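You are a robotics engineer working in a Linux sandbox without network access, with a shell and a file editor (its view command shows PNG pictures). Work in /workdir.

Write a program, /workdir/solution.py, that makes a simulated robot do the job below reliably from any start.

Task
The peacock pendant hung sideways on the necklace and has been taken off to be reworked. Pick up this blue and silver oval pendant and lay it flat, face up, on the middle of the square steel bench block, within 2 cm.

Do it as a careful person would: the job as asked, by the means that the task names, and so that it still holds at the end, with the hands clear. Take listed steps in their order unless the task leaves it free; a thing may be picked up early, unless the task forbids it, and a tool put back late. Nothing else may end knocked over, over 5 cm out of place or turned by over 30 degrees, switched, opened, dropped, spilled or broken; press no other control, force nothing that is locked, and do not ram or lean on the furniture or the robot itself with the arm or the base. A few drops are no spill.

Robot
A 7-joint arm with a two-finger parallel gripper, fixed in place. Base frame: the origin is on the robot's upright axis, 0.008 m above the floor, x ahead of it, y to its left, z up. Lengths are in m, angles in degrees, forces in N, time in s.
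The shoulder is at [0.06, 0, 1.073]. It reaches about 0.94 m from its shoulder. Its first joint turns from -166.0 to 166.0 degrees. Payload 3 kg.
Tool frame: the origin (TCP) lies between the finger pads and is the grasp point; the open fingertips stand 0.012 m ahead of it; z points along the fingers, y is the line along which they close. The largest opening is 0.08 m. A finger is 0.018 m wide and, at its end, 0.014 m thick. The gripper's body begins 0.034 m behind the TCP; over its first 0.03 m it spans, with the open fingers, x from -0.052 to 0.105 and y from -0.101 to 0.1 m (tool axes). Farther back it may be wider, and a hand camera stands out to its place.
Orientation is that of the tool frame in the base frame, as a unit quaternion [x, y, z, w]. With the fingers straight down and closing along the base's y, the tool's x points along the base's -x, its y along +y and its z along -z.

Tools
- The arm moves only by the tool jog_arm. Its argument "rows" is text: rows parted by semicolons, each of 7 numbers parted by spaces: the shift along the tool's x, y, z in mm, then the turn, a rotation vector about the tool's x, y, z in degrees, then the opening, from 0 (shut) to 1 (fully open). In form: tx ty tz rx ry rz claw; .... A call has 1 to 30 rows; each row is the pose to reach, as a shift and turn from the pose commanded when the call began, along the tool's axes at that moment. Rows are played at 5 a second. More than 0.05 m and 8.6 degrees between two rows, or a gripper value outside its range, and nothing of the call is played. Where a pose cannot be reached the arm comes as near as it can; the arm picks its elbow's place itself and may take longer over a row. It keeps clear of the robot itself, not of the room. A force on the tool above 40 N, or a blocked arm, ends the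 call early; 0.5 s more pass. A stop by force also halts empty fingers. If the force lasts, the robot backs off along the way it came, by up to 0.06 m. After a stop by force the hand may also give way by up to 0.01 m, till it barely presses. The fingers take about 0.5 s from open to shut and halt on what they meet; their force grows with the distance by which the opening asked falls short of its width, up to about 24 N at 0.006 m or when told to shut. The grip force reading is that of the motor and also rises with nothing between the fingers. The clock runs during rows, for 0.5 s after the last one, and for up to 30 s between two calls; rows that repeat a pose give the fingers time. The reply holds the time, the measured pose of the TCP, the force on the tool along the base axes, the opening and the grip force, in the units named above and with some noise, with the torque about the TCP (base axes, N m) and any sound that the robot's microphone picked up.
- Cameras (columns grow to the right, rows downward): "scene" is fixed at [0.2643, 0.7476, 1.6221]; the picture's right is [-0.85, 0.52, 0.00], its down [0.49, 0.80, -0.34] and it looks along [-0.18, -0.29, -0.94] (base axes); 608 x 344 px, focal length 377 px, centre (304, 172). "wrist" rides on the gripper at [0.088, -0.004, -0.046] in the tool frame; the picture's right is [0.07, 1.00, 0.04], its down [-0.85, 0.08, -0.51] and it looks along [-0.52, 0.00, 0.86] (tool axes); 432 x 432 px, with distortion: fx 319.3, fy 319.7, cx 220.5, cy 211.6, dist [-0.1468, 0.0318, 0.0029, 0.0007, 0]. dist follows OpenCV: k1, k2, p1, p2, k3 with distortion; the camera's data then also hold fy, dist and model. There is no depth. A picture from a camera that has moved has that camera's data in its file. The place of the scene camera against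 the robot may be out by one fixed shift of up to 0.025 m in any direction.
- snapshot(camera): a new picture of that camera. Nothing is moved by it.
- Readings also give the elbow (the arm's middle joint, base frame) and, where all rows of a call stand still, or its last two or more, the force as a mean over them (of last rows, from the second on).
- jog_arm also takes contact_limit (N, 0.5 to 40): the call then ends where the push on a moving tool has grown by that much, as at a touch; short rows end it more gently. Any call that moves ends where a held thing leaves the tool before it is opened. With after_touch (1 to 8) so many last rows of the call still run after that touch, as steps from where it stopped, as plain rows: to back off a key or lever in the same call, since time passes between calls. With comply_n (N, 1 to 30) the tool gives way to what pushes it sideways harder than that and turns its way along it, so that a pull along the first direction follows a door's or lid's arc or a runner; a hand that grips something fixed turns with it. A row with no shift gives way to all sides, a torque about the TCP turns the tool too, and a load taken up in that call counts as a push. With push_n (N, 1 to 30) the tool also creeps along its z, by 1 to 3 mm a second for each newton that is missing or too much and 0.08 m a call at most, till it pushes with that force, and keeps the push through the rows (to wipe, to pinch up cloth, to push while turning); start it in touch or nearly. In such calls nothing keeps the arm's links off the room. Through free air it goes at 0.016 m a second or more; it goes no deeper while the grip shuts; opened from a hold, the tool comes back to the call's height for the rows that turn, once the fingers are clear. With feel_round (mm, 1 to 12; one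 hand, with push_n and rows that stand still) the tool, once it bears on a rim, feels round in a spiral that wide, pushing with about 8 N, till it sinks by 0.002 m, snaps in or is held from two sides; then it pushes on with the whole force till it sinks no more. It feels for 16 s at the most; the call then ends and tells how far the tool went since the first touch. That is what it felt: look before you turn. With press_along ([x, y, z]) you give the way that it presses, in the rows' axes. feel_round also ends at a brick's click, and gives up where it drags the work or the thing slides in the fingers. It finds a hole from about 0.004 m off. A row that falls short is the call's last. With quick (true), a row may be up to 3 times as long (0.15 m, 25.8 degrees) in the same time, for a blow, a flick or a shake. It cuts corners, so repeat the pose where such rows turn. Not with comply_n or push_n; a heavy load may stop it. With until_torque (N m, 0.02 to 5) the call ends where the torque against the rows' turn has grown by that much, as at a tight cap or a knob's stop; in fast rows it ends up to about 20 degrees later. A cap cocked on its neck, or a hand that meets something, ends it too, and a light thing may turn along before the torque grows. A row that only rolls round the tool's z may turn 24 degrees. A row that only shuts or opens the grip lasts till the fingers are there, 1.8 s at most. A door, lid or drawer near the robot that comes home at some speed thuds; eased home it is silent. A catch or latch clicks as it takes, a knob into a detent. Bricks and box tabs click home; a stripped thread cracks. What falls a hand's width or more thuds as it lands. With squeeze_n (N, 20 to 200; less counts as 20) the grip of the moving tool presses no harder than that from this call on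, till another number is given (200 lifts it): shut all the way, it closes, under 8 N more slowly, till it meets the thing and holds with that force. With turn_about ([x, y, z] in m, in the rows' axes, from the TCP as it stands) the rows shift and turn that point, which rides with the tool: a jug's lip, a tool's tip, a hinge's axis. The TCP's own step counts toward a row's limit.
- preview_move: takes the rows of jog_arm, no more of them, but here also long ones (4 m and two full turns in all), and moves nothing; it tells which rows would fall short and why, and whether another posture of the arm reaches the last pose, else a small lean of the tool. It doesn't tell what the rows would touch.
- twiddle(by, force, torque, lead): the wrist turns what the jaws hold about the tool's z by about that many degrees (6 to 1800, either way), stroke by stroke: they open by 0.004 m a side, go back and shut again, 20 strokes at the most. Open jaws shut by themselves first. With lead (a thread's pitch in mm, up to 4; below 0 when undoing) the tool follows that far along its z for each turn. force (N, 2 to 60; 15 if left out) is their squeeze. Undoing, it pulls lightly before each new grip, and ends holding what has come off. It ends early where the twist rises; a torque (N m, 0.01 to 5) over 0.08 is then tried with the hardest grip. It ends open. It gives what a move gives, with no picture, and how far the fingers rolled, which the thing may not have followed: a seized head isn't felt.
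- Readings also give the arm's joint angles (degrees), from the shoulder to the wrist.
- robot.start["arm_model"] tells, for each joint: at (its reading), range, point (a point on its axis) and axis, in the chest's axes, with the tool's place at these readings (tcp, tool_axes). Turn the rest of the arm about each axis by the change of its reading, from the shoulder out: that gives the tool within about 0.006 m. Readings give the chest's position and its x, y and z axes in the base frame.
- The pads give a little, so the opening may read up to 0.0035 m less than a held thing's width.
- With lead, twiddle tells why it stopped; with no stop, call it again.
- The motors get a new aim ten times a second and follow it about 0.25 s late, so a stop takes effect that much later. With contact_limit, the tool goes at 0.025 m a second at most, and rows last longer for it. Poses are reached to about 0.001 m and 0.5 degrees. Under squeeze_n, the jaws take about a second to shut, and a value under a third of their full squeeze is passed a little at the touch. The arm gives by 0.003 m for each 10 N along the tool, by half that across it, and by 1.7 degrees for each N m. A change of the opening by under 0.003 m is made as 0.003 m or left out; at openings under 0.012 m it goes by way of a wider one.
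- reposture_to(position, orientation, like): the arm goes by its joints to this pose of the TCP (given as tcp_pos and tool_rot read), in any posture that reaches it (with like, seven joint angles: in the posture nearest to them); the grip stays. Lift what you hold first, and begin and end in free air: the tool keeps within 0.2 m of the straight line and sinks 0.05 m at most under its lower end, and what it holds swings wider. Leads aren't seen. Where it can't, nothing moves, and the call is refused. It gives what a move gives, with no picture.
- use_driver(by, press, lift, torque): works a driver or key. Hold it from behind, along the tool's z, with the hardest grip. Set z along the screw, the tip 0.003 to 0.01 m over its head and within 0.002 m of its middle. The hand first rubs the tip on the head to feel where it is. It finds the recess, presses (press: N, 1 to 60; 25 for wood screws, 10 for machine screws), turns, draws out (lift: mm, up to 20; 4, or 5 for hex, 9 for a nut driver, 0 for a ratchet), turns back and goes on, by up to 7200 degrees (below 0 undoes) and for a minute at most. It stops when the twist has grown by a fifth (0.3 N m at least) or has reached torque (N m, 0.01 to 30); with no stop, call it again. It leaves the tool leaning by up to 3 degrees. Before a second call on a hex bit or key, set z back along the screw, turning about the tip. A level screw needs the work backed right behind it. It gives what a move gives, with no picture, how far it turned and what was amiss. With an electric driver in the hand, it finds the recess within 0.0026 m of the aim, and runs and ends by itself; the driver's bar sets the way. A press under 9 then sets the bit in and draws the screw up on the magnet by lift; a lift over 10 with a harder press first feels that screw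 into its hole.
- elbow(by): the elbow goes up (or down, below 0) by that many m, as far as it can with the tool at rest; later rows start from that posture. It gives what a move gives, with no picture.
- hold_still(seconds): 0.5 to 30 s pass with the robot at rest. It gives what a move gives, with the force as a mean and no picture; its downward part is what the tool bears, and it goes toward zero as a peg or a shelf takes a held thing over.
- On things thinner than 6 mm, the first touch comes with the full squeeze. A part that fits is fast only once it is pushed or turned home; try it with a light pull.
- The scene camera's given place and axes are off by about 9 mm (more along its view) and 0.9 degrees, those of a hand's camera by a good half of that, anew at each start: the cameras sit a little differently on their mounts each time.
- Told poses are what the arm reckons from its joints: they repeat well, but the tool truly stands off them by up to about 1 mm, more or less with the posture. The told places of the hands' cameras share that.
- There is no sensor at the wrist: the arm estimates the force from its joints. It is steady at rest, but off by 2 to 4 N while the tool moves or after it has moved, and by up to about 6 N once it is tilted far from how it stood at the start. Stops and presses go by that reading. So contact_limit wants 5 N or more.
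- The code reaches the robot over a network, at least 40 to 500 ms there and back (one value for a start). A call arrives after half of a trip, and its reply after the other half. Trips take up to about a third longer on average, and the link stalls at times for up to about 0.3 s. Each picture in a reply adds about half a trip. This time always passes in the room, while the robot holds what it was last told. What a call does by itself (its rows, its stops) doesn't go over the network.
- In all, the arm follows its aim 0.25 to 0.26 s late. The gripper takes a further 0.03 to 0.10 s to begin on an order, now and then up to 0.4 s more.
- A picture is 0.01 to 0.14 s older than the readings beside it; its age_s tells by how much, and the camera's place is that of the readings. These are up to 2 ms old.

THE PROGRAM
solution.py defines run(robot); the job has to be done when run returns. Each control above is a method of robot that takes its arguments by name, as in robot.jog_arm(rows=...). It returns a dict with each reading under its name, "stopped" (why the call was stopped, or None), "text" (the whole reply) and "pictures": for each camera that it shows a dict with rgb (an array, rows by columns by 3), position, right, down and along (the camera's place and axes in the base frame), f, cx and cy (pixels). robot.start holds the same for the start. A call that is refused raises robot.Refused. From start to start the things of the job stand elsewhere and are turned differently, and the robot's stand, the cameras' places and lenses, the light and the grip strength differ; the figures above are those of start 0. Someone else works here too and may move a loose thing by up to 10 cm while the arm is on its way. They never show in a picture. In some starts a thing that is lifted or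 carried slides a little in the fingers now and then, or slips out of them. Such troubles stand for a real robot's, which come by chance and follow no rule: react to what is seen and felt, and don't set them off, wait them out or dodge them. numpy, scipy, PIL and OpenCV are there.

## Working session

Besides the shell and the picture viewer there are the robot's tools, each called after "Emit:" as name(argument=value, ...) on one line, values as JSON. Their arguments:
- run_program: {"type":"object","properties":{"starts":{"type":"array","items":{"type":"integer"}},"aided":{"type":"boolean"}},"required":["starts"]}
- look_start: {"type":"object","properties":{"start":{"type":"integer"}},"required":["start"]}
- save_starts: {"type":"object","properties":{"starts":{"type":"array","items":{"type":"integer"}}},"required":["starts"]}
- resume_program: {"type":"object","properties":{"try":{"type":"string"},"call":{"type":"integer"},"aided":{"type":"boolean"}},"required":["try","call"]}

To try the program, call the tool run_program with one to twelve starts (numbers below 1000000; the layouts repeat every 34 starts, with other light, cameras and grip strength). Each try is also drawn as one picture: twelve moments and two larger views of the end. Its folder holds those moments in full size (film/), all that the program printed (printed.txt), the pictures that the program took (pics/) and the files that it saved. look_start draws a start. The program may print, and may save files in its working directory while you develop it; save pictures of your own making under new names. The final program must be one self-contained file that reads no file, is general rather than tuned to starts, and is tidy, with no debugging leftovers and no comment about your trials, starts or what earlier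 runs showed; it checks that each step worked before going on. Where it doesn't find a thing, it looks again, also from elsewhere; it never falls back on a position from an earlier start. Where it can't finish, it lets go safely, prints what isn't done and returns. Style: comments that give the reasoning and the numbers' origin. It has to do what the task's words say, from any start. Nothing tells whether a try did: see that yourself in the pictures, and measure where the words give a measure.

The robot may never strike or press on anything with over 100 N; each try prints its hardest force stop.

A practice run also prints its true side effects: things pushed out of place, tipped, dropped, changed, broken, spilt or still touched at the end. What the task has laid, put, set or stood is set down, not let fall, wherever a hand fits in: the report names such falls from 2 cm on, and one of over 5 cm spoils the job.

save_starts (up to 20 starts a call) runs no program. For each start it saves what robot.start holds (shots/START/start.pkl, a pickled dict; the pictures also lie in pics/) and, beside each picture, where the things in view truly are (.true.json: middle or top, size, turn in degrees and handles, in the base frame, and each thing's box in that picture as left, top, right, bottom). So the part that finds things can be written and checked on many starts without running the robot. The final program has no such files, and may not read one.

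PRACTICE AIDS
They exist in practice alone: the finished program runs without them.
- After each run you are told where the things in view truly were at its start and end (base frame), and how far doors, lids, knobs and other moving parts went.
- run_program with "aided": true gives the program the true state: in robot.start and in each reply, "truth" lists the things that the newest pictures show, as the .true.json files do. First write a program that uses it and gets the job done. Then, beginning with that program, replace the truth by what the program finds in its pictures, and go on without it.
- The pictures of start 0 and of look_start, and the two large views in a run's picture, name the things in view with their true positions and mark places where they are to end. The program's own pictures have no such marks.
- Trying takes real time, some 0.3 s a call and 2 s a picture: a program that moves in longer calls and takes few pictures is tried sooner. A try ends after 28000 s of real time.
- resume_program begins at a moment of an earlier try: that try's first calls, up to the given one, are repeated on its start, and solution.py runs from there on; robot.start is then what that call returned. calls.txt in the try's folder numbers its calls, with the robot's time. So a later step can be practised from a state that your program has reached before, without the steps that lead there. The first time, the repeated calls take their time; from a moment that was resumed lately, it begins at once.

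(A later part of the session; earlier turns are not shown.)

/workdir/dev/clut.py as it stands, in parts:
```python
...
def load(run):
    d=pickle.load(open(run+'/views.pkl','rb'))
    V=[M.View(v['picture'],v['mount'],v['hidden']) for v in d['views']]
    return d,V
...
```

```bash
cd /workdir && cat runs/052_start447/calls.txt; ls runs/052_start447 runs/052_start447/pics; cat dev/trace.py; cat dev/summ.py; ls dev; ls shots | tr '\n' ' '
```

```text
1 1.2 s jog_arm
runs/052_start447:
calls.txt
film
film.png
pics
printed.txt
solution.py

runs/052_start447/pics:
000_scene.json
000_scene.png
000_wrist.json
000_wrist.png


# ---- development tracing (not part of the final program)
import pickle as _pk, time as _time
_LOG=open('log.txt','w'); _VIEWS=[]
np.set_printoptions(precision=4,suppress=True,linewidth=200)
def _s(x):
    if isinstance(x,View): return 'V%d'%getattr(x,'n',-1)
    if isinstance(x,(float,np.floating)): return '%.4g'%x
    if isinstance(x,(tuple,list)): return '('+','.join(_s(y) for y in x[:6])+')'
    if hasattr(x,'__dataclass_fields__'): return type(x).__name__+_s(list(x.__dict__.values()))
    if isinstance(x,(Job,Arm)): return ''
    return str(x)
def _wrap(owner,name):
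    f=owner[name] if isinstance(owner,dict) else getattr(owner,name)
    def g(*a,**k):
        r=f(*a,**k); extra=''
        if name=='look': r.n=len(_VIEWS); _VIEWS.append(dict(picture=r.picture,hidden=r.hidden,mount=a[0].mount,state=a[0].state))
        if name in('play','take_posture'):
            s=a[0].state; a=(len(a[1]),); extra='t%.1f %s h%.0f w%.4f F%s %s %s'%(s['time'],s['tcp_pos'],_ARM[0].heading,s['gripper_width'],s['ft_force'],(s['stopped'] or '')[:60],'REACH' if 'out of reach' in s['text'] else '')
        print(name,_s(a) if name in('play','pendant_in','block_in','block_in_place') else '','->',_s(r),extra,file=_LOG,flush=True); return r
    if isinstance(owner,dict): owner[name]=g
    else: setattr(owner,name,g)
for _n in ('calibrate','plan_grasp','block_in_place','stone_side'): _wrap(globals(),_n)
for _n in ('play','look','take_posture'): _wrap(Arm,_n)
for _n in ('scene_hints','block_in','pendant_in','pick_up','carry_to_block','set_down','centred','stand_on_edge','lay_over'): _wrap(Job,_n)
_ARM=[]; _JOB=[]; _ji=Job.__init__
def _init(self,robot): _ji(self,robot); _ARM.append(self.arm); _JOB.append(self)
Job.__init__=_init
_run=run
def run(robot):
    try: _run(robot)
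    finally: _pk.dump(dict(views=_VIEWS,bench=_JOB[0].bench,mount=_ARM[0].mount,block=_JOB[0].block and _JOB[0].block.__dict__),open('views.pkl','wb'))
import sys,re,glob
for r in sorted(glob.glob('runs/%s_start*'%sys.argv[1]),key=lambda r:int(r.split('start')[1])):
    if len(sys.argv)>2 and r.split('start')[1] not in sys.argv[2:]: continue
    L=open(r+'/log.txt').read().split('\n'); out=[]
    for i,l in enumerate(L):
        if l.startswith('plan_grasp'): out.append('G'+l.split('Grasp')[1].strip())
        elif l.startswith('pendant_in'):
            m=re.search(r'Pendant\(\[(.*?)\],(.*?),(.*?),(.*?),(.*?)[,)]',l); v=re.search(r'V\d+',l).group(0)
            out.append(v+':'+('%.3f,%.3f,h%.0f,o%.2f,b%.2f'%(*map(float,m.group(1).split()),*map(float,m.groups()[2:])) if m else 'NONE'))
        elif l.startswith('pick_up'): out.append('pick:'+l.split('->')[1].strip()+' '+re.search(r'w0\.\d+',L[i-1]).group(0))
        elif l.startswith('carry'): out.append('carry:'+l.split('->')[1].strip()[0]+' '+[re.search(r'w-?0\.\d+',x).group(0) for x in L[:i] if x.startswith('play')][-1])
        elif l.startswith('set_down'): out.append('set')
        elif l.startswith('stand_on'): out.append('EDGE:'+l.split('->')[1].strip())
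        elif l.startswith('lay_over'): out.append('LAY')
        elif l.startswith('DROP'): out.append('\n  '+l)
        elif 'REACH' in l: out.append('REACH')
        elif l.startswith('block_in ') and 'None' in l: out.append('noblock')
        elif l.startswith('block_in_place') and 'False' in l: out.append('MOVEDBLOCK')
        elif l.startswith('calibrate') and 'None' in l: out.append('nocal')
        elif 'left the tool' in l: out.append('SLIP')
    print(r.split('start')[1],' '.join(out))
aided1.py
aided2.py
aided3.py
cal.pkl
clut.py
cmp.py
cmpg.py
corpus.py
data.py
drop.py
drop2.py
e1.py
e10.py
e11.py
e12.py
e2.py
e20.py
e21.py
e22.py
e23.py
e3.py
e4.py
e5.py
e6.py
e7.py
e8.py
e9.py
flip.py
held.py
lastpics.py
main.py
main_v1.py
main_v2.py
main_v3.py
main_v4.py
main_v5.py
main_v6.py
main_v7.py
main_v8.py
mkexp.py
pv.py
strip.py
strip2.py
summ.py
t1.py
t10.py
t11.py
t12.py
t13.py
t14.py
t15.py
t2.py
t20.py
t21.py
t3.py
t4.py
t5.py
t6.py
t7.py
t8.py
t9.py
trace.py
v0.py
vision.py
vs.py
way.py
0 1 10 11 112 12 13 14 15 16 17 18 19 2 20 200 201 202 203 204 205 206 207 208 209 21 210 211 212 213 214 215 216 217 218 219 22 220 221 222 223 224 225 226 227 228 229 23 230 231 232 233 234 235 236 237 238 239 24 240 241 242 243 244 245 246 247 248 249 25 250 251 252 253 254 255 256 257 258 26 27 28 29 3 30 31 32 33 34 35 36 37 38 39 4 5 6 7 8 9 
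```

View /workdir/runs/052_start447/film.png

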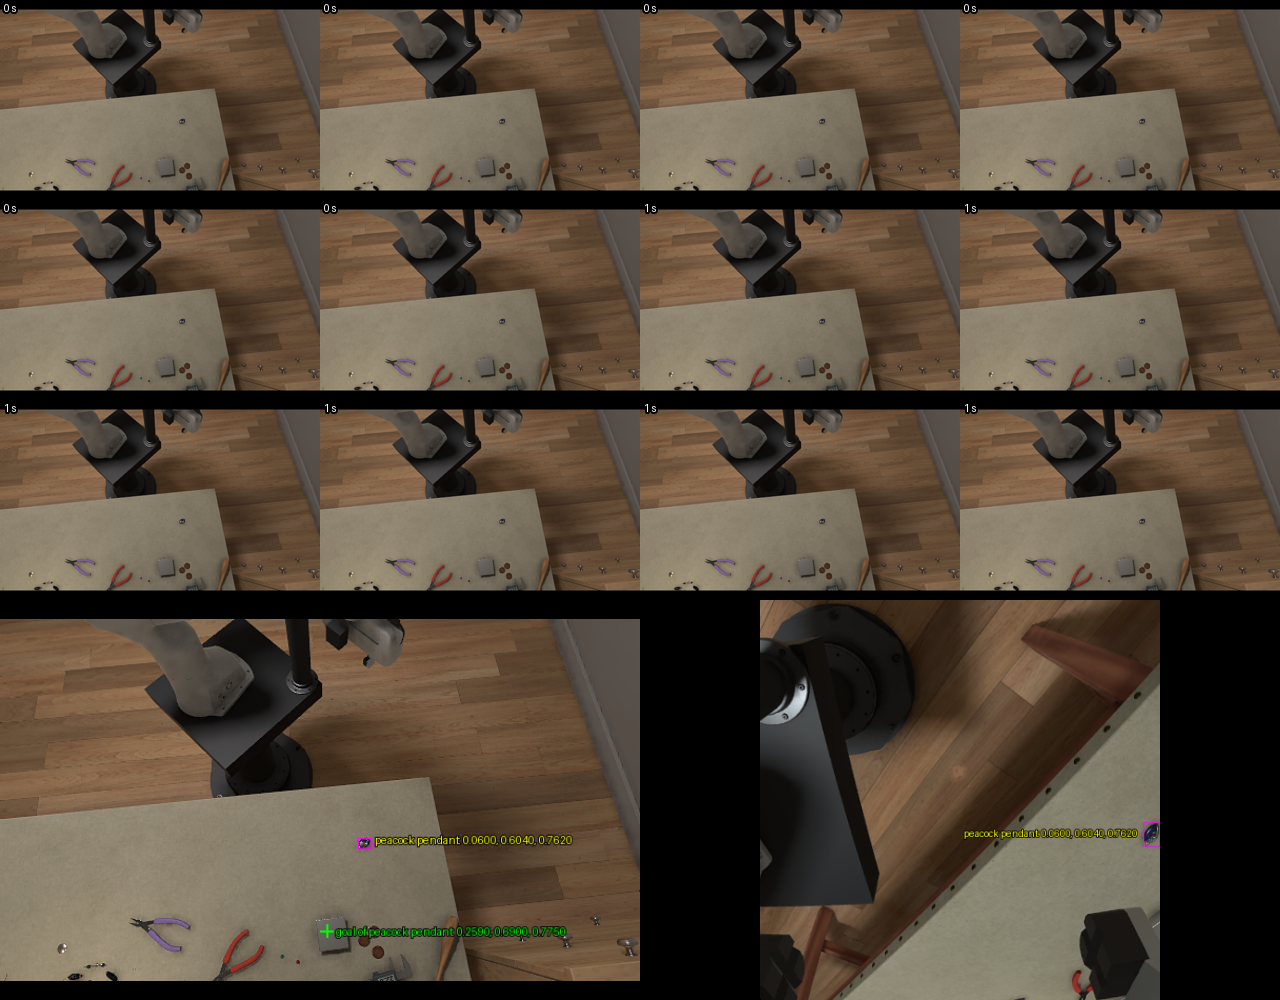

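Emit:
save_starts(starts=[447,446,451,454,456,413,379])

```text
shots/447: start.pkl, pics/000_scene.true.json, pics/000_wrist.true.json
shots/446: start.pkl, pics/000_scene.true.json, pics/000_wrist.true.json
shots/451: start.pkl, pics/000_scene.true.json, pics/000_wrist.true.json
shots/454: start.pkl, pics/000_scene.true.json, pics/000_wrist.true.json
shots/456: start.pkl, pics/000_scene.true.json, pics/000_wrist.true.json
shots/413: start.pkl, pics/000_scene.true.json, pics/000_wrist.true.json
shots/379: start.pkl, pics/000_scene.true.json, pics/000_wrist.true.json
```

```bash
cd /workdir && for s in 446 454 451; do echo == $s; cat runs/052_start$s/calls.txt | tr '\n' ';' | cut -c1-1800; echo; done; grep -c reposture runs/0[3-5]*_start*/calls.txt | grep -v ':1$' | grep -v ':0$'
```

```text
== 446
1 2.8 s reposture_to;2 6.0 s jog_arm;3 6.2 s snapshot;4 7.5 s jog_arm;5 7.6 s snapshot;6 9.1 s jog_arm;7 9.3 s snapshot;8 13.2 s jog_arm;9 13.3 s snapshot;10 15.0 s jog_arm;11 15.1 s snapshot;12 16.8 s jog_arm;13 22.3 s jog_arm;14 22.4 s snapshot;15 25.7 s jog_arm;16 25.8 s snapshot;17 27.5 s jog_arm;18 27.6 s snapshot;19 29.3 s jog_arm;20 29.4 s snapshot;21 33.4 s jog_arm;22 34.2 s jog_arm;23 36.6 s jog_arm;24 38.3 s jog_arm;25 39.6 s jog_arm;26 40.8 s jog_arm;27 40.9 s snapshot;28 43.1 s jog_arm;29 43.3 s snapshot;30 44.9 s jog_arm;31 45.0 s snapshot;32 49.0 s jog_arm;33 49.8 s jog_arm;34 52.2 s jog_arm;35 53.9 s jog_arm;36 55.4 s jog_arm;37 56.7 s jog_arm;38 57.9 s jog_arm;39 58.0 s snapshot;40 59.9 s jog_arm;41 60.0 s snapshot;42 61.8 s jog_arm;43 61.9 s snapshot;44 65.7 s jog_arm;45 66.5 s jog_arm;46 69.2 s jog_arm;47 70.9 s jog_arm;48 73.1 s jog_arm;49 74.3 s jog_arm;50 74.5 s snapshot;51 77.0 s jog_arm;52 77.9 s jog_arm;53 79.5 s jog_arm;54 80.9 s jog_arm;55 82.1 s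 jog_arm;56 82.2 s snapshot;57 84.7 s jog_arm;

== 454
1 3.5 s reposture_to;2 6.5 s jog_arm;3 6.9 s snapshot;4 8.5 s jog_arm;5 8.9 s snapshot;6 10.9 s jog_arm;7 11.2 s snapshot;8 15.4 s jog_arm;9 15.8 s snapshot;10 17.8 s jog_arm;11 18.1 s snapshot;12 20.1 s jog_arm;13 25.8 s jog_arm;14 26.1 s snapshot;15 30.0 s jog_arm;16 30.4 s snapshot;17 32.4 s jog_arm;18 32.7 s snapshot;19 34.7 s jog_arm;20 35.1 s snapshot;21 36.8 s jog_arm;22 38.1 s jog_arm;23 38.5 s snapshot;24 40.3 s jog_arm;25 40.6 s snapshot;26 42.6 s jog_arm;27 43.0 s snapshot;28 47.1 s jog_arm;29 48.1 s jog_arm;30 51.0 s jog_arm;31 53.0 s jog_arm;32 55.8 s jog_arm;33 57.5 s jog_arm;34 57.9 s snapshot;35 61.0 s jog_arm;36 62.1 s jog_arm;37 63.9 s jog_arm;38 65.3 s jog_arm;39 66.8 s jog_arm;40 67.2 s snapshot;41 69.8 s jog_arm;

== 451
1 2.7 s reposture_to;2 5.7 s jog_arm;3 5.8 s snapshot;4 6.9 s jog_arm;5 7.0 s snapshot;6 8.5 s jog_arm;7 8.5 s snapshot;8 12.3 s jog_arm;9 12.3 s snapshot;10 13.9 s jog_arm;11 13.9 s snapshot;12 15.5 s jog_arm;13 20.8 s jog_arm;14 20.8 s snapshot;15 24.2 s jog_arm;16 24.3 s snapshot;17 28.2 s jog_arm;18 28.3 s snapshot;19 28.4 s snapshot;20 33.1 s jog_arm;21 33.2 s snapshot;22 36.5 s jog_arm;23 36.5 s snapshot;24 39.5 s jog_arm;25 39.6 s snapshot;26 41.8 s jog_arm;27 41.8 s snapshot;28 43.9 s jog_arm;29 44.0 s snapshot;30 46.0 s jog_arm;31 46.0 s snapshot;32 48.1 s jog_arm;33 48.1 s snapshot;34 50.6 s jog_arm;35 50.6 s snapshot;36 52.9 s jog_arm;37 52.9 s snapshot;38 55.2 s jog_arm;39 55.3 s snapshot;40 57.9 s jog_arm;41 57.9 s snapshot;42 60.7 s jog_arm;43 60.7 s snapshot;44 62.3 s jog_arm;45 62.3 s snapshot;46 63.8 s jog_arm;47 65.0 s jog_arm;48 65.0 s snapshot;49 66.5 s jog_arm;50 66.6 s snapshot;51 70.4 s jog_arm;52 71.1 s jog_arm;53 73.5 s jog_arm;54 75.3 s jog_arm;55 76.5 s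 jog_arm;56 77.6 s jog_arm;57 77.7 s snapshot;58 79.5 s jog_arm;59 79.5 s snapshot;60 81.3 s jog_arm;61 81.3 s snapshot;62 85.0 s jog_arm;63 85.8 s jog_arm;64 88.1 s jog_arm;65 90.1 s jog_arm;66 92.1 s jog_arm;67 94.5 s jog_arm;68 95.6 s jog_arm;69 96.8 s jog_arm;70 96.8 s snapshot;71 98.9 s jog_arm;72 99.0 s snapshot;73 100.8 s jog_arm;74 100.8 s snapshot;75 104.6 s jog_arm;76 105.4 s jog_arm;77 107.5 s jog_arm;78 109.5 s jog_arm;79 111.3 s jog_arm;80 111.3 s snapshot;81 113.9 s jog_arm;82 114.6 s jog_arm;83 116.2 s jog_arm;84 117.5 s jog_arm;85 118.6 s jog_arm;86 118.7 s snapshot;87 120.2 s jog_arm;88 120.2 s snapshot;89 121.6 s jog_arm;90 121.7 s snapshot;91 122.9 s jog_arm;92 126.7 s jog_arm;93 127.4 s jog_arm;94 128.4 s jog_arm;95 130.5 s jog_arm;96 131.6 s jog_arm;97 132.8 s jog_arm;98 134

runs/031_start112/calls.txt:11
runs/031_start209/calls.txt:11
runs/031_start8/calls.txt:11
runs/040_start16/calls.txt:2
runs/044_start413/calls.txt:11
runs/044_start416/calls.txt:11
runs/050_start420/calls.txt:3
```

```bash
cd /workdir && python - <<'E'
import pickle,glob,numpy as np
np.set_printoptions(precision=3,suppress=True,linewidth=200)
rows=[]
for d in glob.glob('shots/*/start.pkl'):
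    n=int(d.split('/')[1]); s=pickle.load(open(d,'rb'))
    rows.append((n%34,n,s))
rows.sort(key=lambda r:r[:2])
for l,n,s in rows:
    print(l,n,np.array(s['tcp_pos']),np.array(s['joint angles']),np.array(s['elbow']),np.array(s['pictures']['scene']['position']))
s=pickle.load(open('shots/447/start.pkl','rb'))
print(s.keys()); print(s['arm_model']); print(s['text'])
E
```

```text
0 0 [-0.113  0.497  1.044] [ 83.6  -2.1  25.5 125.    1.1  56.9 108.4] [0.032 0.067 1.391] [0.264 0.748 1.622]
0 34 [0.009 0.438 0.948] [ 64.3  -8.4  32.9 147.1   7.   40.2  91.5] [0.029 0.04  1.396] [0.345 0.705 1.581]
0 204 [-0.059  0.456  0.995] [ 50.1 -12.2  54.1 138.7  13.1  49.3  94.9] [-0.004  0.028  1.392] [0.234 0.769 1.592]
0 238 [-0.019  0.401  1.04 ] [ 61.9 -27.9  37.7 145.9  19.6  58.3  85.6] [-0.027 -0.056  1.383] [0.427 0.684 1.574]
1 1 [0.069 0.474 1.03 ] [ 65.2 -10.5  23.2 136.1   5.1  53.7  85. ] [0.038 0.029 1.398] [0.54  0.434 1.615]
1 35 [0.396 0.28  1.02 ] [ 39.4 -15.1   0.4 143.4   0.2  51.8  39.7] [ 0.057 -0.001  1.4  ] [0.518 0.768 1.909]
1 205 [0.43  0.358 0.97 ] [ 44.1   2.2   0.  132.1   0.   45.7  44. ] [0.128 0.066 1.386] [0.599 0.376 1.579]
1 239 [0.071 0.465 1.054] [ 64.3 -14.1  23.5 135.6   6.6  57.6  83.5] [0.029 0.011 1.398] [0.554 0.375 1.603]
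2 2 [0.021 0.482 1.022] [ 51.8 -10.   42.  134.8   8.3  53.   88.3] [0.02  0.039 1.395] [0.255 0.569 1.636]
2 36 [0.436 0.298 1.055] [ 38.3 -10.4   0.  132.9   0.   57.6  38.3] [0.079 0.015 1.399] [0.109 0.658 1.61 ]
2 206 [0.508 0.205 1.048] [ 24.5  -7.9   0.1 131.3   0.   56.5  24.6] [0.095 0.016 1.397] [0.253 0.087 1.641]
2 240 [0.39  0.303 1.025] [ 42.3 -13.9   0.3 141.2   0.   52.7  42.4] [0.063 0.003 1.4  ] [0.104 0.514 1.642]
3 3 [0.067 0.384 1.033] [ 72.7 -27.4  15.8 151.3   8.8  55.4  81.8] [ 0.016 -0.065  1.39 ] [0.406 0.59  1.591]
3 37 [0.163 0.396 1.01 ] [ 75.4 -19.2   0.  149.    0.   50.3  75.4] [ 0.053 -0.025  1.399] [0.412 0.513 1.58 ]
3 207 [0.17  0.53  1.011] [ 77.6   2.8   0.7 124.4   0.   52.7  78.3] [0.08  0.096 1.385] [0.363 0.533 1.591]
3 241 [0.346 0.44  1.067] [ 56.8  -3.6   0.1 123.4   0.   60.2  56.9] [0.094 0.052 1.394] [0.237 0.71  1.539]
4 4 [-0.049  0.408  0.969] [ 59.8 -17.9  46.  149.   18.2  45.1  91.3] [-0.013 -0.007  1.391] [0.444 0.914 1.911]
4 38 [0.201 0.375 0.989] [ 68.  -18.8   1.3 152.    0.6  46.9  68.8] [ 0.049 -0.022  1.399] [0.297 0.449 1.633]
4 208 [0.182 0.353 0.962] [ 69.7 -20.7   1.3 158.4   0.7  42.3  70.4] [ 0.046 -0.032  1.398] [0.507 0.593 1.589]
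4 242 [0.44  0.179 1.056] [ 24.3 -21.2   0.8 143.3   0.4  57.8  24.9] [ 0.026 -0.014  1.397] [0.192 0.596 1.639]
4 446 [0.016 0.456 1.01 ] [ 53.1 -14.5  41.7 140.2  12.3  51.3  86.2] [0.005 0.018 1.394] [0.337 0.651 1.624]
5 5 [0.439 0.348 0.979] [ 42.    1.2   0.6 131.8   0.   47.   42.5] [0.126 0.06  1.387] [0.088 0.514 1.595]
5 39 [0.385 0.296 0.987] [ 41.8 -11.7   0.7 145.4   0.1  46.3  42.3] [0.072 0.012 1.399] [-0.012  0.577  1.556]
5 209 [-0.196  0.361  0.989] [ 48.7 -41.7  73.6 141.3  46.1  62.3  91.3] [-0.127 -0.092  1.325] [0.137 0.618 1.64 ]
5 243 [0.384 0.297 1.018] [ 41.8 -14.7   0.7 143.3   0.2  51.5  42.3] [ 0.059 -0.     1.4  ] [0.061 0.299 1.566]
5 379 [-0.202  0.474  1.017] [124.7   2.4  -5.8 123.9   0.3  53.7 118.7] [0.013 0.083 1.385] [-0.1    0.389  1.597]
5 413 [-0.195  0.332  1.042] [ 61.6 -42.6  60.  142.3  39.2  67.9  96.5] [-0.09  -0.127  1.334] [0.112 0.558 1.667]
5 447 [-0.143  0.346  1.042] [ 55.7 -46.9  58.5 144.9  41.5  70.1  87.1] [-0.112 -0.127  1.32 ] [0.246 0.642 1.614]
6 6 [0.241 0.454 0.975] [ 66.4  -2.4   1.9 136.9   0.1  45.5  68.3] [0.085 0.064 1.392] [0.349 0.711 1.584]
6 210 [0.198 0.428 0.948] [ 72.3  -5.7  -0.2 145.6   0.1  40.   72.2] [0.076 0.048 1.396] [0.305 0.766 1.567]
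6 244 [0.38  0.301 0.989] [ 42.5 -11.9   0.7 145.2   0.2  46.7  43.1] [0.071 0.011 1.399] [0.39  0.533 1.607]
7 7 [-0.063  0.4    1.049] [ 78.  -23.7  27.8 143.9  12.8  58.   96.9] [ 0.01  -0.051  1.392] [0.317 0.478 1.685]
7 211 [0.344 0.365 1.051] [ 51.7 -13.2   0.4 136.5   0.1  56.7  52. ] [0.065 0.007 1.399] [0.567 0.672 1.904]
7 245 [-0.064  0.449  0.991] [ 51.1 -13.3  54.  140.1  14.3  48.6  94.8] [-0.008  0.022  1.392] [0.403 0.741 1.623]
8 8 [-0.193  0.363  1.034] [ 54.8 -38.3  64.5 139.1  38.2  65.1  95.1] [-0.098 -0.094  1.343] [0.117 0.749 1.632]
8 212 [0.396 0.28  0.973] [ 39.5 -10.6   0.2 146.5   0.1  44.1  39.7] [0.078 0.015 1.399] [0.011 0.519 1.575]
8 246 [0.021 0.477 0.982] [ 65.8  -5.3  28.8 138.3   3.5  46.5  92. ] [0.041 0.055 1.394] [0.287 0.708 1.567]
9 9 [0.373 0.311 1.058] [ 44.8 -17.5   0.  139.6   0.   57.8  44.8] [ 0.048 -0.011  1.399] [0.521 0.406 1.568]
9 213 [-0.098  0.376  0.986] [109.1 -17.3   3.9 151.1   1.5  46.  111.8] [ 0.06  -0.017  1.399] [0.245 0.585 1.681]
9 247 [0.436 0.213 0.972] [ 29.3 -11.4   0.2 147.7   0.   43.7  29.3] [0.076 0.009 1.399] [0.37  0.636 1.638]
9 451 [0.017 0.438 1.064] [ 59.3 -21.9  34.1 138.9  13.9  60.2  84.4] [-0.007 -0.023  1.392] [0.279 0.779 1.599]
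10 10 [0.442 0.325 1.027] [ 39.5  -4.9   0.9 131.2   0.1  53.8  40.2] [0.102 0.036 1.395] [0.096 0.661 1.611]
10 112 [-0.191  0.363  0.998] [ 49.9 -40.1  71.3 141.2  43.6  62.2  92.1] [-0.118 -0.09   1.332] [0.319 0.631 1.608]
10 214 [0.306 0.377 0.99 ] [ 56.8 -10.2   0.1 143.3   0.   46.9  56.9] [0.074 0.021 1.399] [-0.089  0.542  1.589]
10 248 [0.019 0.452 1.035] [ 52.9 -18.1  40.9 139.1  14.3  55.6  84.1] [-0.007  0.002  1.393] [0.289 0.726 1.582]
11 11 [0.409 0.317 0.988] [ 42.2  -6.6   0.  139.6   0.1  46.9  42.2] [0.094 0.031 1.396] [0.107 0.667 1.534]
11 215 [0.453 0.26  0.955] [ 32.9  -3.    0.5 141.2   0.1  41.9  33.4] [0.115 0.036 1.393] [0.582 0.614 1.571]
11 249 [0.096 0.433 1.025] [ 71.4 -16.6  13.6 143.6   4.9  52.7  81.5] [ 0.037 -0.007  1.399] [0.518 0.667 1.56 ]
12 12 [-0.146  0.533  0.954] [127.9  12.8 -17.2 121.1   5.2  46.7 107.4] [-0.011  0.131  1.364] [0.193 0.782 1.634]
12 216 [0.456 0.168 1.022] [ 21.9 -16.8   1.1 144.7   0.4  52.   22.7] [ 0.048 -0.003  1.399] [0.461 0.382 1.651]
12 250 [0.149 0.356 1.045] [ 74.9 -30.6   1.1 152.9   0.6  57.7  75.5] [ 0.035 -0.086  1.387] [0.312 0.534 1.618]
12 454 [-0.137  0.504  1.038] [110.    0.8   1.3 122.7   0.   56.5 111.4] [0.028 0.081 1.388] [0.219 0.579 1.67 ]
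13 13 [-0.046  0.376  0.977] [ 73.8 -22.5  33.1 154.   16.7  46.3  93.2] [ 0.001 -0.042  1.391] [0.35  0.588 1.627]
13 217 [-0.043  0.464  0.974] [ 62.3  -5.8  40.2 139.5   5.2  45.1  98.6] [0.027 0.052 1.394] [0.273 0.303 1.571]
13 251 [0.164 0.496 0.991] [ 77.1  -1.1   1.1 132.6   0.   48.5  78.2] [0.076 0.075 1.391] [0.393 0.595 1.571]
14 14 [0.481 0.065 1.029] [  8.1 -18.    0.6 144.7   0.2  53.3   8.6] [ 0.041 -0.002  1.399] [0.584 0.512 1.615]
14 218 [0.557 0.047 1.016] [  4.5  -4.5   0.9 132.5   0.1  52.    5.4] [0.117 0.006 1.394] [0.589 0.268 1.665]
14 252 [0.139 0.432 1.049] [ 78.2 -17.1   1.4 140.6   0.5  56.5  79.3] [ 0.055 -0.014  1.399] [0.385 0.32  1.633]
14 456 [0.386 0.295 1.042] [ 42.  -16.7   0.2 141.4   0.   55.3  42.1] [ 0.051 -0.008  1.399] [0.446 0.237 1.613]
15 15 [-0.141  0.516  0.986] [126.    7.  -15.  123.4   2.4  49.9 109.6] [0.008 0.108 1.377] [0.235 0.789 1.611]
15 219 [0.346 0.412 1.04 ] [ 55.2  -5.8   0.1 130.2   0.1  55.6  55.3] [0.088 0.041 1.396] [0.128 0.601 1.598]
15 253 [0.097 0.51  1.014] [ 84.1  -2.3   1.7 130.3   0.2  51.8  85.7] [0.065 0.07  1.392] [0.313 0.591 1.609]
16 16 [0.249 0.339 1.044] [ 59.8 -26.3   1.  149.5   0.5  56.7  60.4] [ 0.026 -0.056  1.393] [0.33  0.395 1.621]
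16 220 [-0.007  0.475  0.968] [ 67.8  -3.5  30.2 138.9   2.6  44.2  96.2] [0.041 0.064 1.393] [0.411 0.491 1.621]
16 254 [0.118 0.456 0.998] [ 75.3  -9.4   7.5 140.9   1.6  48.5  81.6] [0.057 0.031 1.398] [0.42  0.48  1.611]
17 17 [-0.048  0.44   0.991] [ 52.4 -15.6  51.2 142.3  16.2  48.7  91.6] [-0.012  0.012  1.391] [0.104 0.473 1.674]
17 221 [0.069 0.382 1.03 ] [ 72.5 -27.2  15.8 151.6   8.9  55.   81.8] [ 0.016 -0.064  1.39 ] [0.197 0.27  1.649]
17 255 [-0.181  0.523  0.998] [128.4   9.5 -14.1 118.    3.   52.7 112.8] [-0.006  0.115  1.371] [-0.029  0.759  1.663]
18 18 [0.171 0.532 0.985] [ 78.1   5.3   0.2 125.4   0.   49.4  78.3] [0.083 0.109 1.38 ] [0.433 0.35  1.586]
18 222 [-0.022  0.559  0.992] [119.5   8.6 -21.7 120.6   4.   51.5  95.5] [0.026 0.122 1.374] [0.05  0.453 1.639]
18 256 [0.42  0.133 0.952] [ 19.4 -17.1   0.9 157.    0.4  40.1  19.9] [ 0.046 -0.004  1.399] [0.427 0.271 1.643]
19 19 [0.002 0.409 0.961] [ 56.1 -17.9  43.4 151.   17.7  43.6  85. ] [-0.009 -0.002  1.392] [0.189 0.488 1.587]
19 223 [-0.078  0.403  1.009] [ 83.5 -17.9  25.2 146.1   9.8  50.6 101.4] [ 0.022 -0.022  1.397] [0.192 0.796 1.559]
19 257 [-0.067  0.428  1.047] [ 68.7 -19.5  36.2 139.4  13.6  57.4  95.9] [-0.001 -0.022  1.393] [0.353 0.791 1.907]
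20 20 [0.238 0.396 0.991] [ 65.  -13.    0.9 146.    0.2  47.1  65.7] [0.063 0.009 1.399] [0.185 0.567 1.607]
20 224 [0.087 0.397 1.056] [ 72.5 -26.   12.9 146.9   6.7  58.6  80.8] [ 0.022 -0.058  1.392] [0.238 0.293 1.563]
20 258 [0.433 0.354 0.968] [ 43.4   2.3   0.1 132.2   0.   45.5  43.4] [0.129 0.065 1.385] [0.213 0.535 1.631]
21 21 [-0.031  0.409  0.991] [ 59.9 -21.   42.9 148.1  18.8  49.2  88.3] [-0.017 -0.021  1.39 ] [0.071 0.442 1.612]
21 225 [0.192 0.345 0.987] [ 67.9 -24.5   1.2 157.3   0.7  47.2  68.5] [ 0.037 -0.051  1.395] [0.119 0.51  1.556]
22 22 [0.09  0.526 0.956] [ 86.6   5.4   0.2 130.3  -0.1  44.3  86.8] [0.066 0.112 1.38 ] [0.385 0.509 1.621]
22 226 [-0.019  0.443  1.035] [ 49.4 -21.8  48.8 139.4  19.4  56.9  85.1] [-0.03  -0.01   1.387] [0.362 0.42  1.618]
23 23 [0.313 0.419 1.011] [ 57.6  -5.5   1.2 134.5   0.1  51.   58.7] [0.086 0.045 1.395] [0.437 0.263 1.579]
23 227 [0.461 0.152 0.999] [ 20.7 -14.8   0.  146.5   0.   48.3  20.7] [0.059 0.    1.4  ] [0.633 0.431 1.617]
24 24 [0.127 0.394 1.049] [ 78.5 -24.6   1.8 147.3   0.9  57.2  79.7] [ 0.046 -0.055  1.395] [0.32  0.601 1.614]
24 228 [0.2   0.454 1.016] [ 72.8  -8.3   0.1 136.9  -0.1  51.5  72.8] [0.07  0.034 1.398] [0.453 0.679 1.587]
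25 25 [0.29  0.4   1.028] [ 59.6 -11.7   0.6 138.6   0.2  53.2  60.1] [0.068 0.015 1.399] [0.334 0.517 1.59 ]
25 229 [0.04  0.413 1.055] [ 63.9 -25.1  27.4 144.1  13.2  59.2  82.2] [-0.004 -0.044  1.39 ] [0.457 0.206 1.582]
26 26 [0.246 0.398 1.036] [ 64.4 -16.1   0.5 141.8   0.1  54.4  64.8] [ 0.056 -0.007  1.399] [0.391 0.506 1.665]
26 230 [0.435 0.267 1.049] [ 34.4 -13.4   1.  137.    0.3  56.4  35.3] [0.065 0.005 1.4  ] [0.334 0.543 1.673]
27 27 [-0.047  0.408  0.976] [ 60.1 -18.9  45.4 148.6  18.6  46.4  90.9] [-0.015 -0.012  1.391] [0.409 0.565 1.599]
27 231 [0.402 0.232 0.987] [ 34.  -16.4   0.1 150.    0.   46.3  34.1] [ 0.052 -0.005  1.399] [0.277 0.361 1.627]
28 28 [0.105 0.447 0.969] [ 73.7  -8.3  10.6 144.7   2.2  43.5  82.6] [0.055 0.037 1.397] [0.402 0.679 1.534]
28 232 [0.017 0.543 0.985] [ 95.7   5.4  -1.1 125.4   0.1  49.2  94.5] [0.051 0.111 1.38 ] [0.344 0.374 1.531]
29 29 [0.432 0.22  1.038] [ 29.1 -17.6   1.4 142.8   0.5  54.8  30.2] [ 0.044 -0.006  1.399] [0.398 0.596 1.948]
29 233 [0.188 0.48  1.051] [ 74.   -7.3   1.1 130.1   0.1  57.3  75. ] [0.07  0.04  1.397] [0.334 0.467 1.615]
30 30 [0.066 0.497 1.044] [ 66.6  -7.4  22.2 130.6   3.3  56.3  86.8] [0.045 0.045 1.396] [0.404 0.31  1.598]
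30 200 [0.222 0.476 0.974] [ 70.2  -0.1   1.  134.1   0.   46.   71.3] [0.086 0.078 1.389] [0.067 0.572 1.611]
30 234 [-0.024  0.405  0.973] [ 56.7 -20.5  46.  150.1  20.4  46.3  86.5] [-0.021 -0.015  1.389] [0.314 0.229 1.593]
31 31 [0.401 0.273 0.996] [ 37.9 -13.    0.8 145.3   0.2  47.8  38.6] [0.066 0.006 1.399] [0.118 0.662 1.55 ]
31 201 [0.317 0.372 0.955] [ 55.3  -6.1   0.1 144.8   0.   41.3  55.3] [0.088 0.04  1.396] [0.305 0.579 1.57 ]
31 235 [0.425 0.265 1.051] [ 34.8 -15.2   1.3 138.4   0.2  56.9  35.8] [ 0.057 -0.     1.4  ] [0.326 0.588 1.595]
32 32 [0.174 0.466 1.016] [ 75.9  -7.7   0.2 136.2   0.1  51.5  76.1] [0.069 0.038 1.397] [0.484 0.226 1.619]
32 202 [0.437 0.211 0.982] [ 28.3 -12.5   1.  147.    0.3  45.5  29. ] [0.07  0.007 1.399] [0.059 0.477 1.591]
32 236 [0.26  0.404 0.963] [ 63.1  -7.2   0.5 144.7   0.1  42.6  63.5] [0.078 0.038 1.397] [0.207 0.433 1.646]
33 33 [0.407 0.384 0.973] [ 47.8   2.3   0.2 131.4   0.   46.4  47.9] [0.124 0.07  1.386] [0.282 0.336 1.565]
33 203 [0.431 0.348 1.052] [ 42.8  -5.4   0.3 127.9   0.1  57.5  43. ] [0.098 0.036 1.395] [0.321 0.37  1.581]
33 237 [0.409 0.244 0.983] [ 34.8 -13.7   0.2 148.    0.   45.6  34.9] [0.064 0.003 1.4  ] [0.311 0.399 1.597]
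dict_keys(['stopped', 'text', 'time', 'tcp_pos', 'tool_rot', 'ft_force', 'wrist_torque', 'gripper_width', 'gripper_force', 'joint angles', 'elbow', 'chest position', 'chest axes', 'pictures', 'arm_model'])
{'at': [55.68, -46.93, 58.48, 144.87, 41.51, 70.09, 87.1], 'range': [[-164.0, 164.0], [-99.0, 99.0], [-164.0, 164.0], [6.0, 174.0], [-164.0, 164.0], [-33.0, 179.0], [-209.0, 119.0]], 'point': [[0.06, 0.0, 0.0], [0.06, 0.0, 0.0], [-0.0701, -0.1907, 0.2158], [-0.1116, -0.1267, 0.2473], [-0.1468, 0.2578, 0.1754], [-0.1468, 0.2578, 0.1754], [-0.1425, 0.3459, 0.0686]], 'axis': [[0.0, 0.0, 1.0], [-0.8259, 0.5638, 0.0], [-0.4119, -0.6034, 0.6829], [-0.76, -0.186, -0.6227], [0.0476, 0.9397, -0.3387], [-0.9987, 0.0509, 0.0011], [-0.001, 0.002, -1.0]], 'slides': [False, False, False, False, False, False, False], 'tcp': [-0.1426, 0.3461, -0.0314], 'tool_axes': [[-1.0, 0.0003, 0.001], [0.0003, 1.0, 0.002], [-0.001, 0.002, -1.0]]}
time: 0.0
tcp_pos: [-0.1426, 0.3463, 1.0416]
tool_rot: [0.0, 1.0, 0.001, -0.001]
ft_force: [0.0, 0.0, 0.0]
wrist_torque: [0.0, 0.0, 0.0]
gripper_width: 0.08
gripper_force: 0.0
joint angles: [55.7, -46.9, 58.5, 144.9, 41.5, 70.1, 87.1]
elbow: [-0.1119, -0.127, 1.3199]
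chest position: [0.0002, 0.0, 1.073]
chest axes: [[1.0, 0.0001, 0.0], [-0.0001, 1.0, 0.0], [0.0, 0.0, 1.0]]
```

```bash
cd /workdir && grep -l -i mast dev/*.py; python - <<'E'
import glob,cv2,numpy as np
ims=[]
for n in (447,413,379,112,8,209):
    a=cv2.imread(f'shots/{n}/pics/000_scene.png'); b=cv2.resize(cv2.imread(f'shots/{n}/pics/000_wrist.png'),(344,344))
    im=np.hstack([a,b]); im=np.uint8(255*(im/255.)**0.7); cv2.putText(im,str(n),(5,22),0,0.7,(0,255,255),2); ims.append(im)
cv2.imwrite('/tmp/a.png',np.vstack([np.hstack(ims[i:i+2]) for i in range(0,6,2)]))
E
```

```text
dev/main.py
dev/main_v2.py
dev/main_v3.py
dev/main_v4.py
dev/main_v5.py
dev/main_v6.py
dev/main_v7.py
dev/main_v8.py
```

View /tmp/a.png

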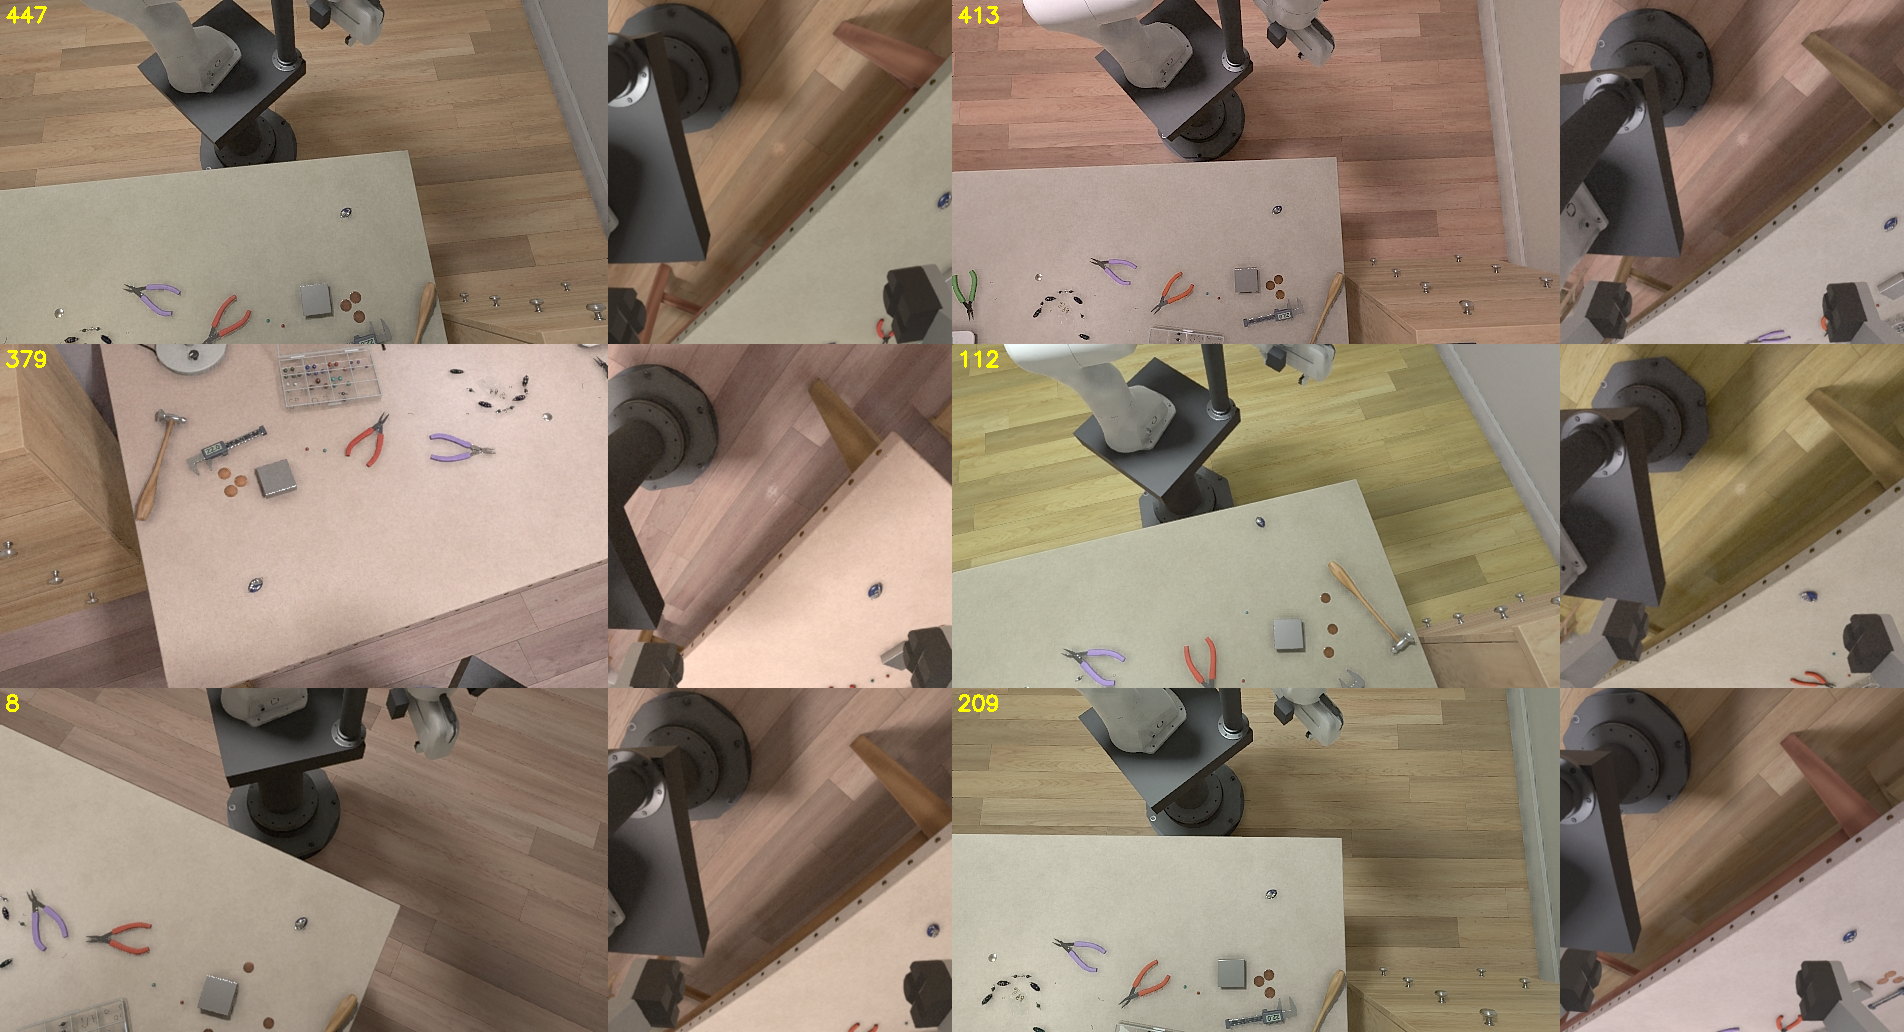

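Emit:
save_starts(starts=[1000,1001,1002,1003,1004,1005,1006,1007,1008,1009,1010,1011,1012,1013,1014,1015,1016,1017,1018,1019])

```text
shots/1000: start.pkl, pics/000_scene.true.json, pics/000_wrist.true.json
shots/1001: start.pkl, pics/000_scene.true.json, pics/000_wrist.true.json
shots/1002: start.pkl, pics/000_scene.true.json, pics/000_wrist.true.json
shots/1003: start.pkl, pics/000_scene.true.json, pics/000_wrist.true.json
shots/1004: start.pkl, pics/000_scene.true.json, pics/000_wrist.true.json
shots/1005: start.pkl, pics/000_scene.true.json, pics/000_wrist.true.json
shots/1006: start.pkl, pics/000_scene.true.json, pics/000_wrist.true.json
shots/1007: start.pkl, pics/000_scene.true.json, pics/000_wrist.true.json
shots/1008: start.pkl, pics/000_scene.true.json, pics/000_wrist.true.json
shots/1009: start.pkl, pics/000_scene.true.json, pics/000_wrist.true.json
shots/1010: start.pkl, pics/000_scene.true.json, pics/000_wrist.true.json
shots/1011: start.pkl, pics/000_scene.true.json, pics/000_wrist.true.json
shots/1012: start.pkl, pics/000_scene.true.json, pics/000_wrist.true.json
shots/1013: start.pkl, pics/000_scene.true.json, pics/000_wrist.true.json
shots/1014: start.pkl, pics/000_scene.true.json, pics/000_wrist.true.json
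shots/1015: start.pkl, pics/000_scene.true.json, pics/000_wrist.true.json
shots/1016: start.pkl, pics/000_scene.true.json, pics/000_wrist.true.json
shots/1017: start.pkl, pics/000_scene.true.json, pics/000_wrist.true.json
shots/1018: start.pkl, pics/000_scene.true.json, pics/000_wrist.true.json
shots/1019: start.pkl, pics/000_scene.true.json, pics/000_wrist.true.json
```

Emit:
save_starts(starts=[1025,1059,1093,1127,1161,1195,1229,1028,1062,1096,1130,1164,1198,1232,1030,1064,1098,1132,1166,1200])

```text
shots/1025: start.pkl, pics/000_scene.true.json, pics/000_wrist.true.json
shots/1059: start.pkl, pics/000_scene.true.json, pics/000_wrist.true.json
shots/1093: start.pkl, pics/000_scene.true.json, pics/000_wrist.true.json
shots/1127: start.pkl, pics/000_scene.true.json, pics/000_wrist.true.json
shots/1161: start.pkl, pics/000_scene.true.json, pics/000_wrist.true.json
shots/1195: start.pkl, pics/000_scene.true.json, pics/000_wrist.true.json
shots/1229: start.pkl, pics/000_scene.true.json, pics/000_wrist.true.json
shots/1028: start.pkl, pics/000_scene.true.json, pics/000_wrist.true.json
shots/1062: start.pkl, pics/000_scene.true.json, pics/000_wrist.true.json
shots/1096: start.pkl, pics/000_scene.true.json, pics/000_wrist.true.json
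shots/1130: start.pkl, pics/000_scene.true.json, pics/000_wrist.true.json
shots/1164: start.pkl, pics/000_scene.true.json, pics/000_wrist.true.json
shots/1198: start.pkl, pics/000_scene.true.json, pics/000_wrist.true.json
shots/1232: start.pkl, pics/000_scene.true.json, pics/000_wrist.true.json
shots/1030: start.pkl, pics/000_scene.true.json, pics/000_wrist.true.json
shots/1064: start.pkl, pics/000_scene.true.json, pics/000_wrist.true.json
shots/1098: start.pkl, pics/000_scene.true.json, pics/000_wrist.true.json
shots/1132: start.pkl, pics/000_scene.true.json, pics/000_wrist.true.json
shots/1166: start.pkl, pics/000_scene.true.json, pics/000_wrist.true.json
shots/1200: start.pkl, pics/000_scene.true.json, pics/000_wrist.true.json
```

Emit:
save_starts(starts=[1020,1021,1022,1023,1024,1026,1027,1029,1031,1032,1033,1035,1037,1038,1039,1040,1041,1051,1052,1054])

```text
shots/1020: start.pkl, pics/000_scene.true.json, pics/000_wrist.true.json
shots/1021: start.pkl, pics/000_scene.true.json, pics/000_wrist.true.json
shots/1022: start.pkl, pics/000_scene.true.json, pics/000_wrist.true.json
shots/1023: start.pkl, pics/000_scene.true.json, pics/000_wrist.true.json
shots/1024: start.pkl, pics/000_scene.true.json, pics/000_wrist.true.json
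shots/1026: start.pkl, pics/000_scene.true.json, pics/000_wrist.true.json
shots/1027: start.pkl, pics/000_scene.true.json, pics/000_wrist.true.json
shots/1029: start.pkl, pics/000_scene.true.json, pics/000_wrist.true.json
shots/1031: start.pkl, pics/000_scene.true.json, pics/000_wrist.true.json
shots/1032: start.pkl, pics/000_scene.true.json, pics/000_wrist.true.json
shots/1033: start.pkl, pics/000_scene.true.json, pics/000_wrist.true.json
shots/1035: start.pkl, pics/000_scene.true.json, pics/000_wrist.true.json
shots/1037: start.pkl, pics/000_scene.true.json, pics/000_wrist.true.json
shots/1038: start.pkl, pics/000_scene.true.json, pics/000_wrist.true.json
shots/1039: start.pkl, pics/000_scene.true.json, pics/000_wrist.true.json
shots/1040: start.pkl, pics/000_scene.true.json, pics/000_wrist.true.json
shots/1041: start.pkl, pics/000_scene.true.json, pics/000_wrist.true.json
shots/1051: start.pkl, pics/000_scene.true.json, pics/000_wrist.true.json
shots/1052: start.pkl, pics/000_scene.true.json, pics/000_wrist.true.json
shots/1054: start.pkl, pics/000_scene.true.json, pics/000_wrist.true.json
```

```bash
cd /workdir && cat > dev/hook.py <<'E'
import pickle,glob,numpy as np,json
np.set_printoptions(precision=3,suppress=True,linewidth=200)
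rows=[]
for d in glob.glob('shots/*/start.pkl'):
    n=int(d.split('/')[1]); s=pickle.load(open(d,'rb'))
    rows.append((s['joint angles'][2],n%34,n,s))
rows.sort(key=lambda r:r[3]['tcp_pos'][0])
print(len(rows))
for _,l,n,s in rows:
    if s['tcp_pos'][0]<-0.075: print(l,n,np.array(s['tcp_pos']),np.array(s['joint angles']),np.array(s['elbow']))
E
python dev/hook.py
```

```text
167
5 1161 [-0.206  0.354  0.984] [ 48.9 -42.8  74.9 141.3  47.8  62.6  91.8] [-0.131 -0.097  1.32 ]
5 379 [-0.202  0.474  1.017] [124.7   2.4  -5.8 123.9   0.3  53.7 118.7] [0.013 0.083 1.385]
8 1062 [-0.201  0.499  1.059] [123.8   3.4  -6.4 116.2   0.4  60.4 117.2] [0.012 0.088 1.384]
5 209 [-0.196  0.361  0.989] [ 48.7 -41.7  73.6 141.3  46.1  62.3  91.3] [-0.127 -0.092  1.325]
5 413 [-0.195  0.332  1.042] [ 61.6 -42.6  60.  142.3  39.2  67.9  96.5] [-0.09  -0.127  1.334]
8 8 [-0.193  0.363  1.034] [ 54.8 -38.3  64.5 139.1  38.2  65.1  95.1] [-0.098 -0.094  1.343]
10 112 [-0.191  0.363  0.998] [ 49.9 -40.1  71.3 141.2  43.6  62.2  92.1] [-0.118 -0.09   1.332]
17 255 [-0.181  0.523  0.998] [128.4   9.5 -14.1 118.    3.   52.7 112.8] [-0.006  0.115  1.371]
10 1200 [-0.175  0.452  1.039] [101.2  -4.6  16.  128.8   1.5  55.7 116.1] [0.027 0.048 1.394]
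10 1132 [-0.147  0.367  1.067] [ 54.5 -42.4  57.2 139.6  36.8  71.   89.6] [-0.101 -0.106  1.336]
12 12 [-0.146  0.533  0.954] [127.9  12.8 -17.2 121.1   5.2  46.7 107.4] [-0.011  0.131  1.364]
5 447 [-0.143  0.346  1.042] [ 55.7 -46.9  58.5 144.9  41.5  70.1  87.1] [-0.112 -0.127  1.32 ]
15 15 [-0.141  0.516  0.986] [126.    7.  -15.  123.4   2.4  49.9 109.6] [0.008 0.108 1.377]
12 454 [-0.137  0.504  1.038] [110.    0.8   1.3 122.7   0.   56.5 111.4] [0.028 0.081 1.388]
5 1229 [-0.123  0.394  0.972] [112.7 -10.9   2.2 147.    0.6  44.  114.5] [0.049 0.018 1.399]
0 0 [-0.113  0.497  1.044] [ 83.6  -2.1  25.5 125.    1.1  56.9 108.4] [0.032 0.067 1.391]
9 213 [-0.098  0.376  0.986] [109.1 -17.3   3.9 151.1   1.5  46.  111.8] [ 0.06  -0.017  1.399]
19 223 [-0.078  0.403  1.009] [ 83.5 -17.9  25.2 146.1   9.8  50.6 101.4] [ 0.022 -0.022  1.397]
```

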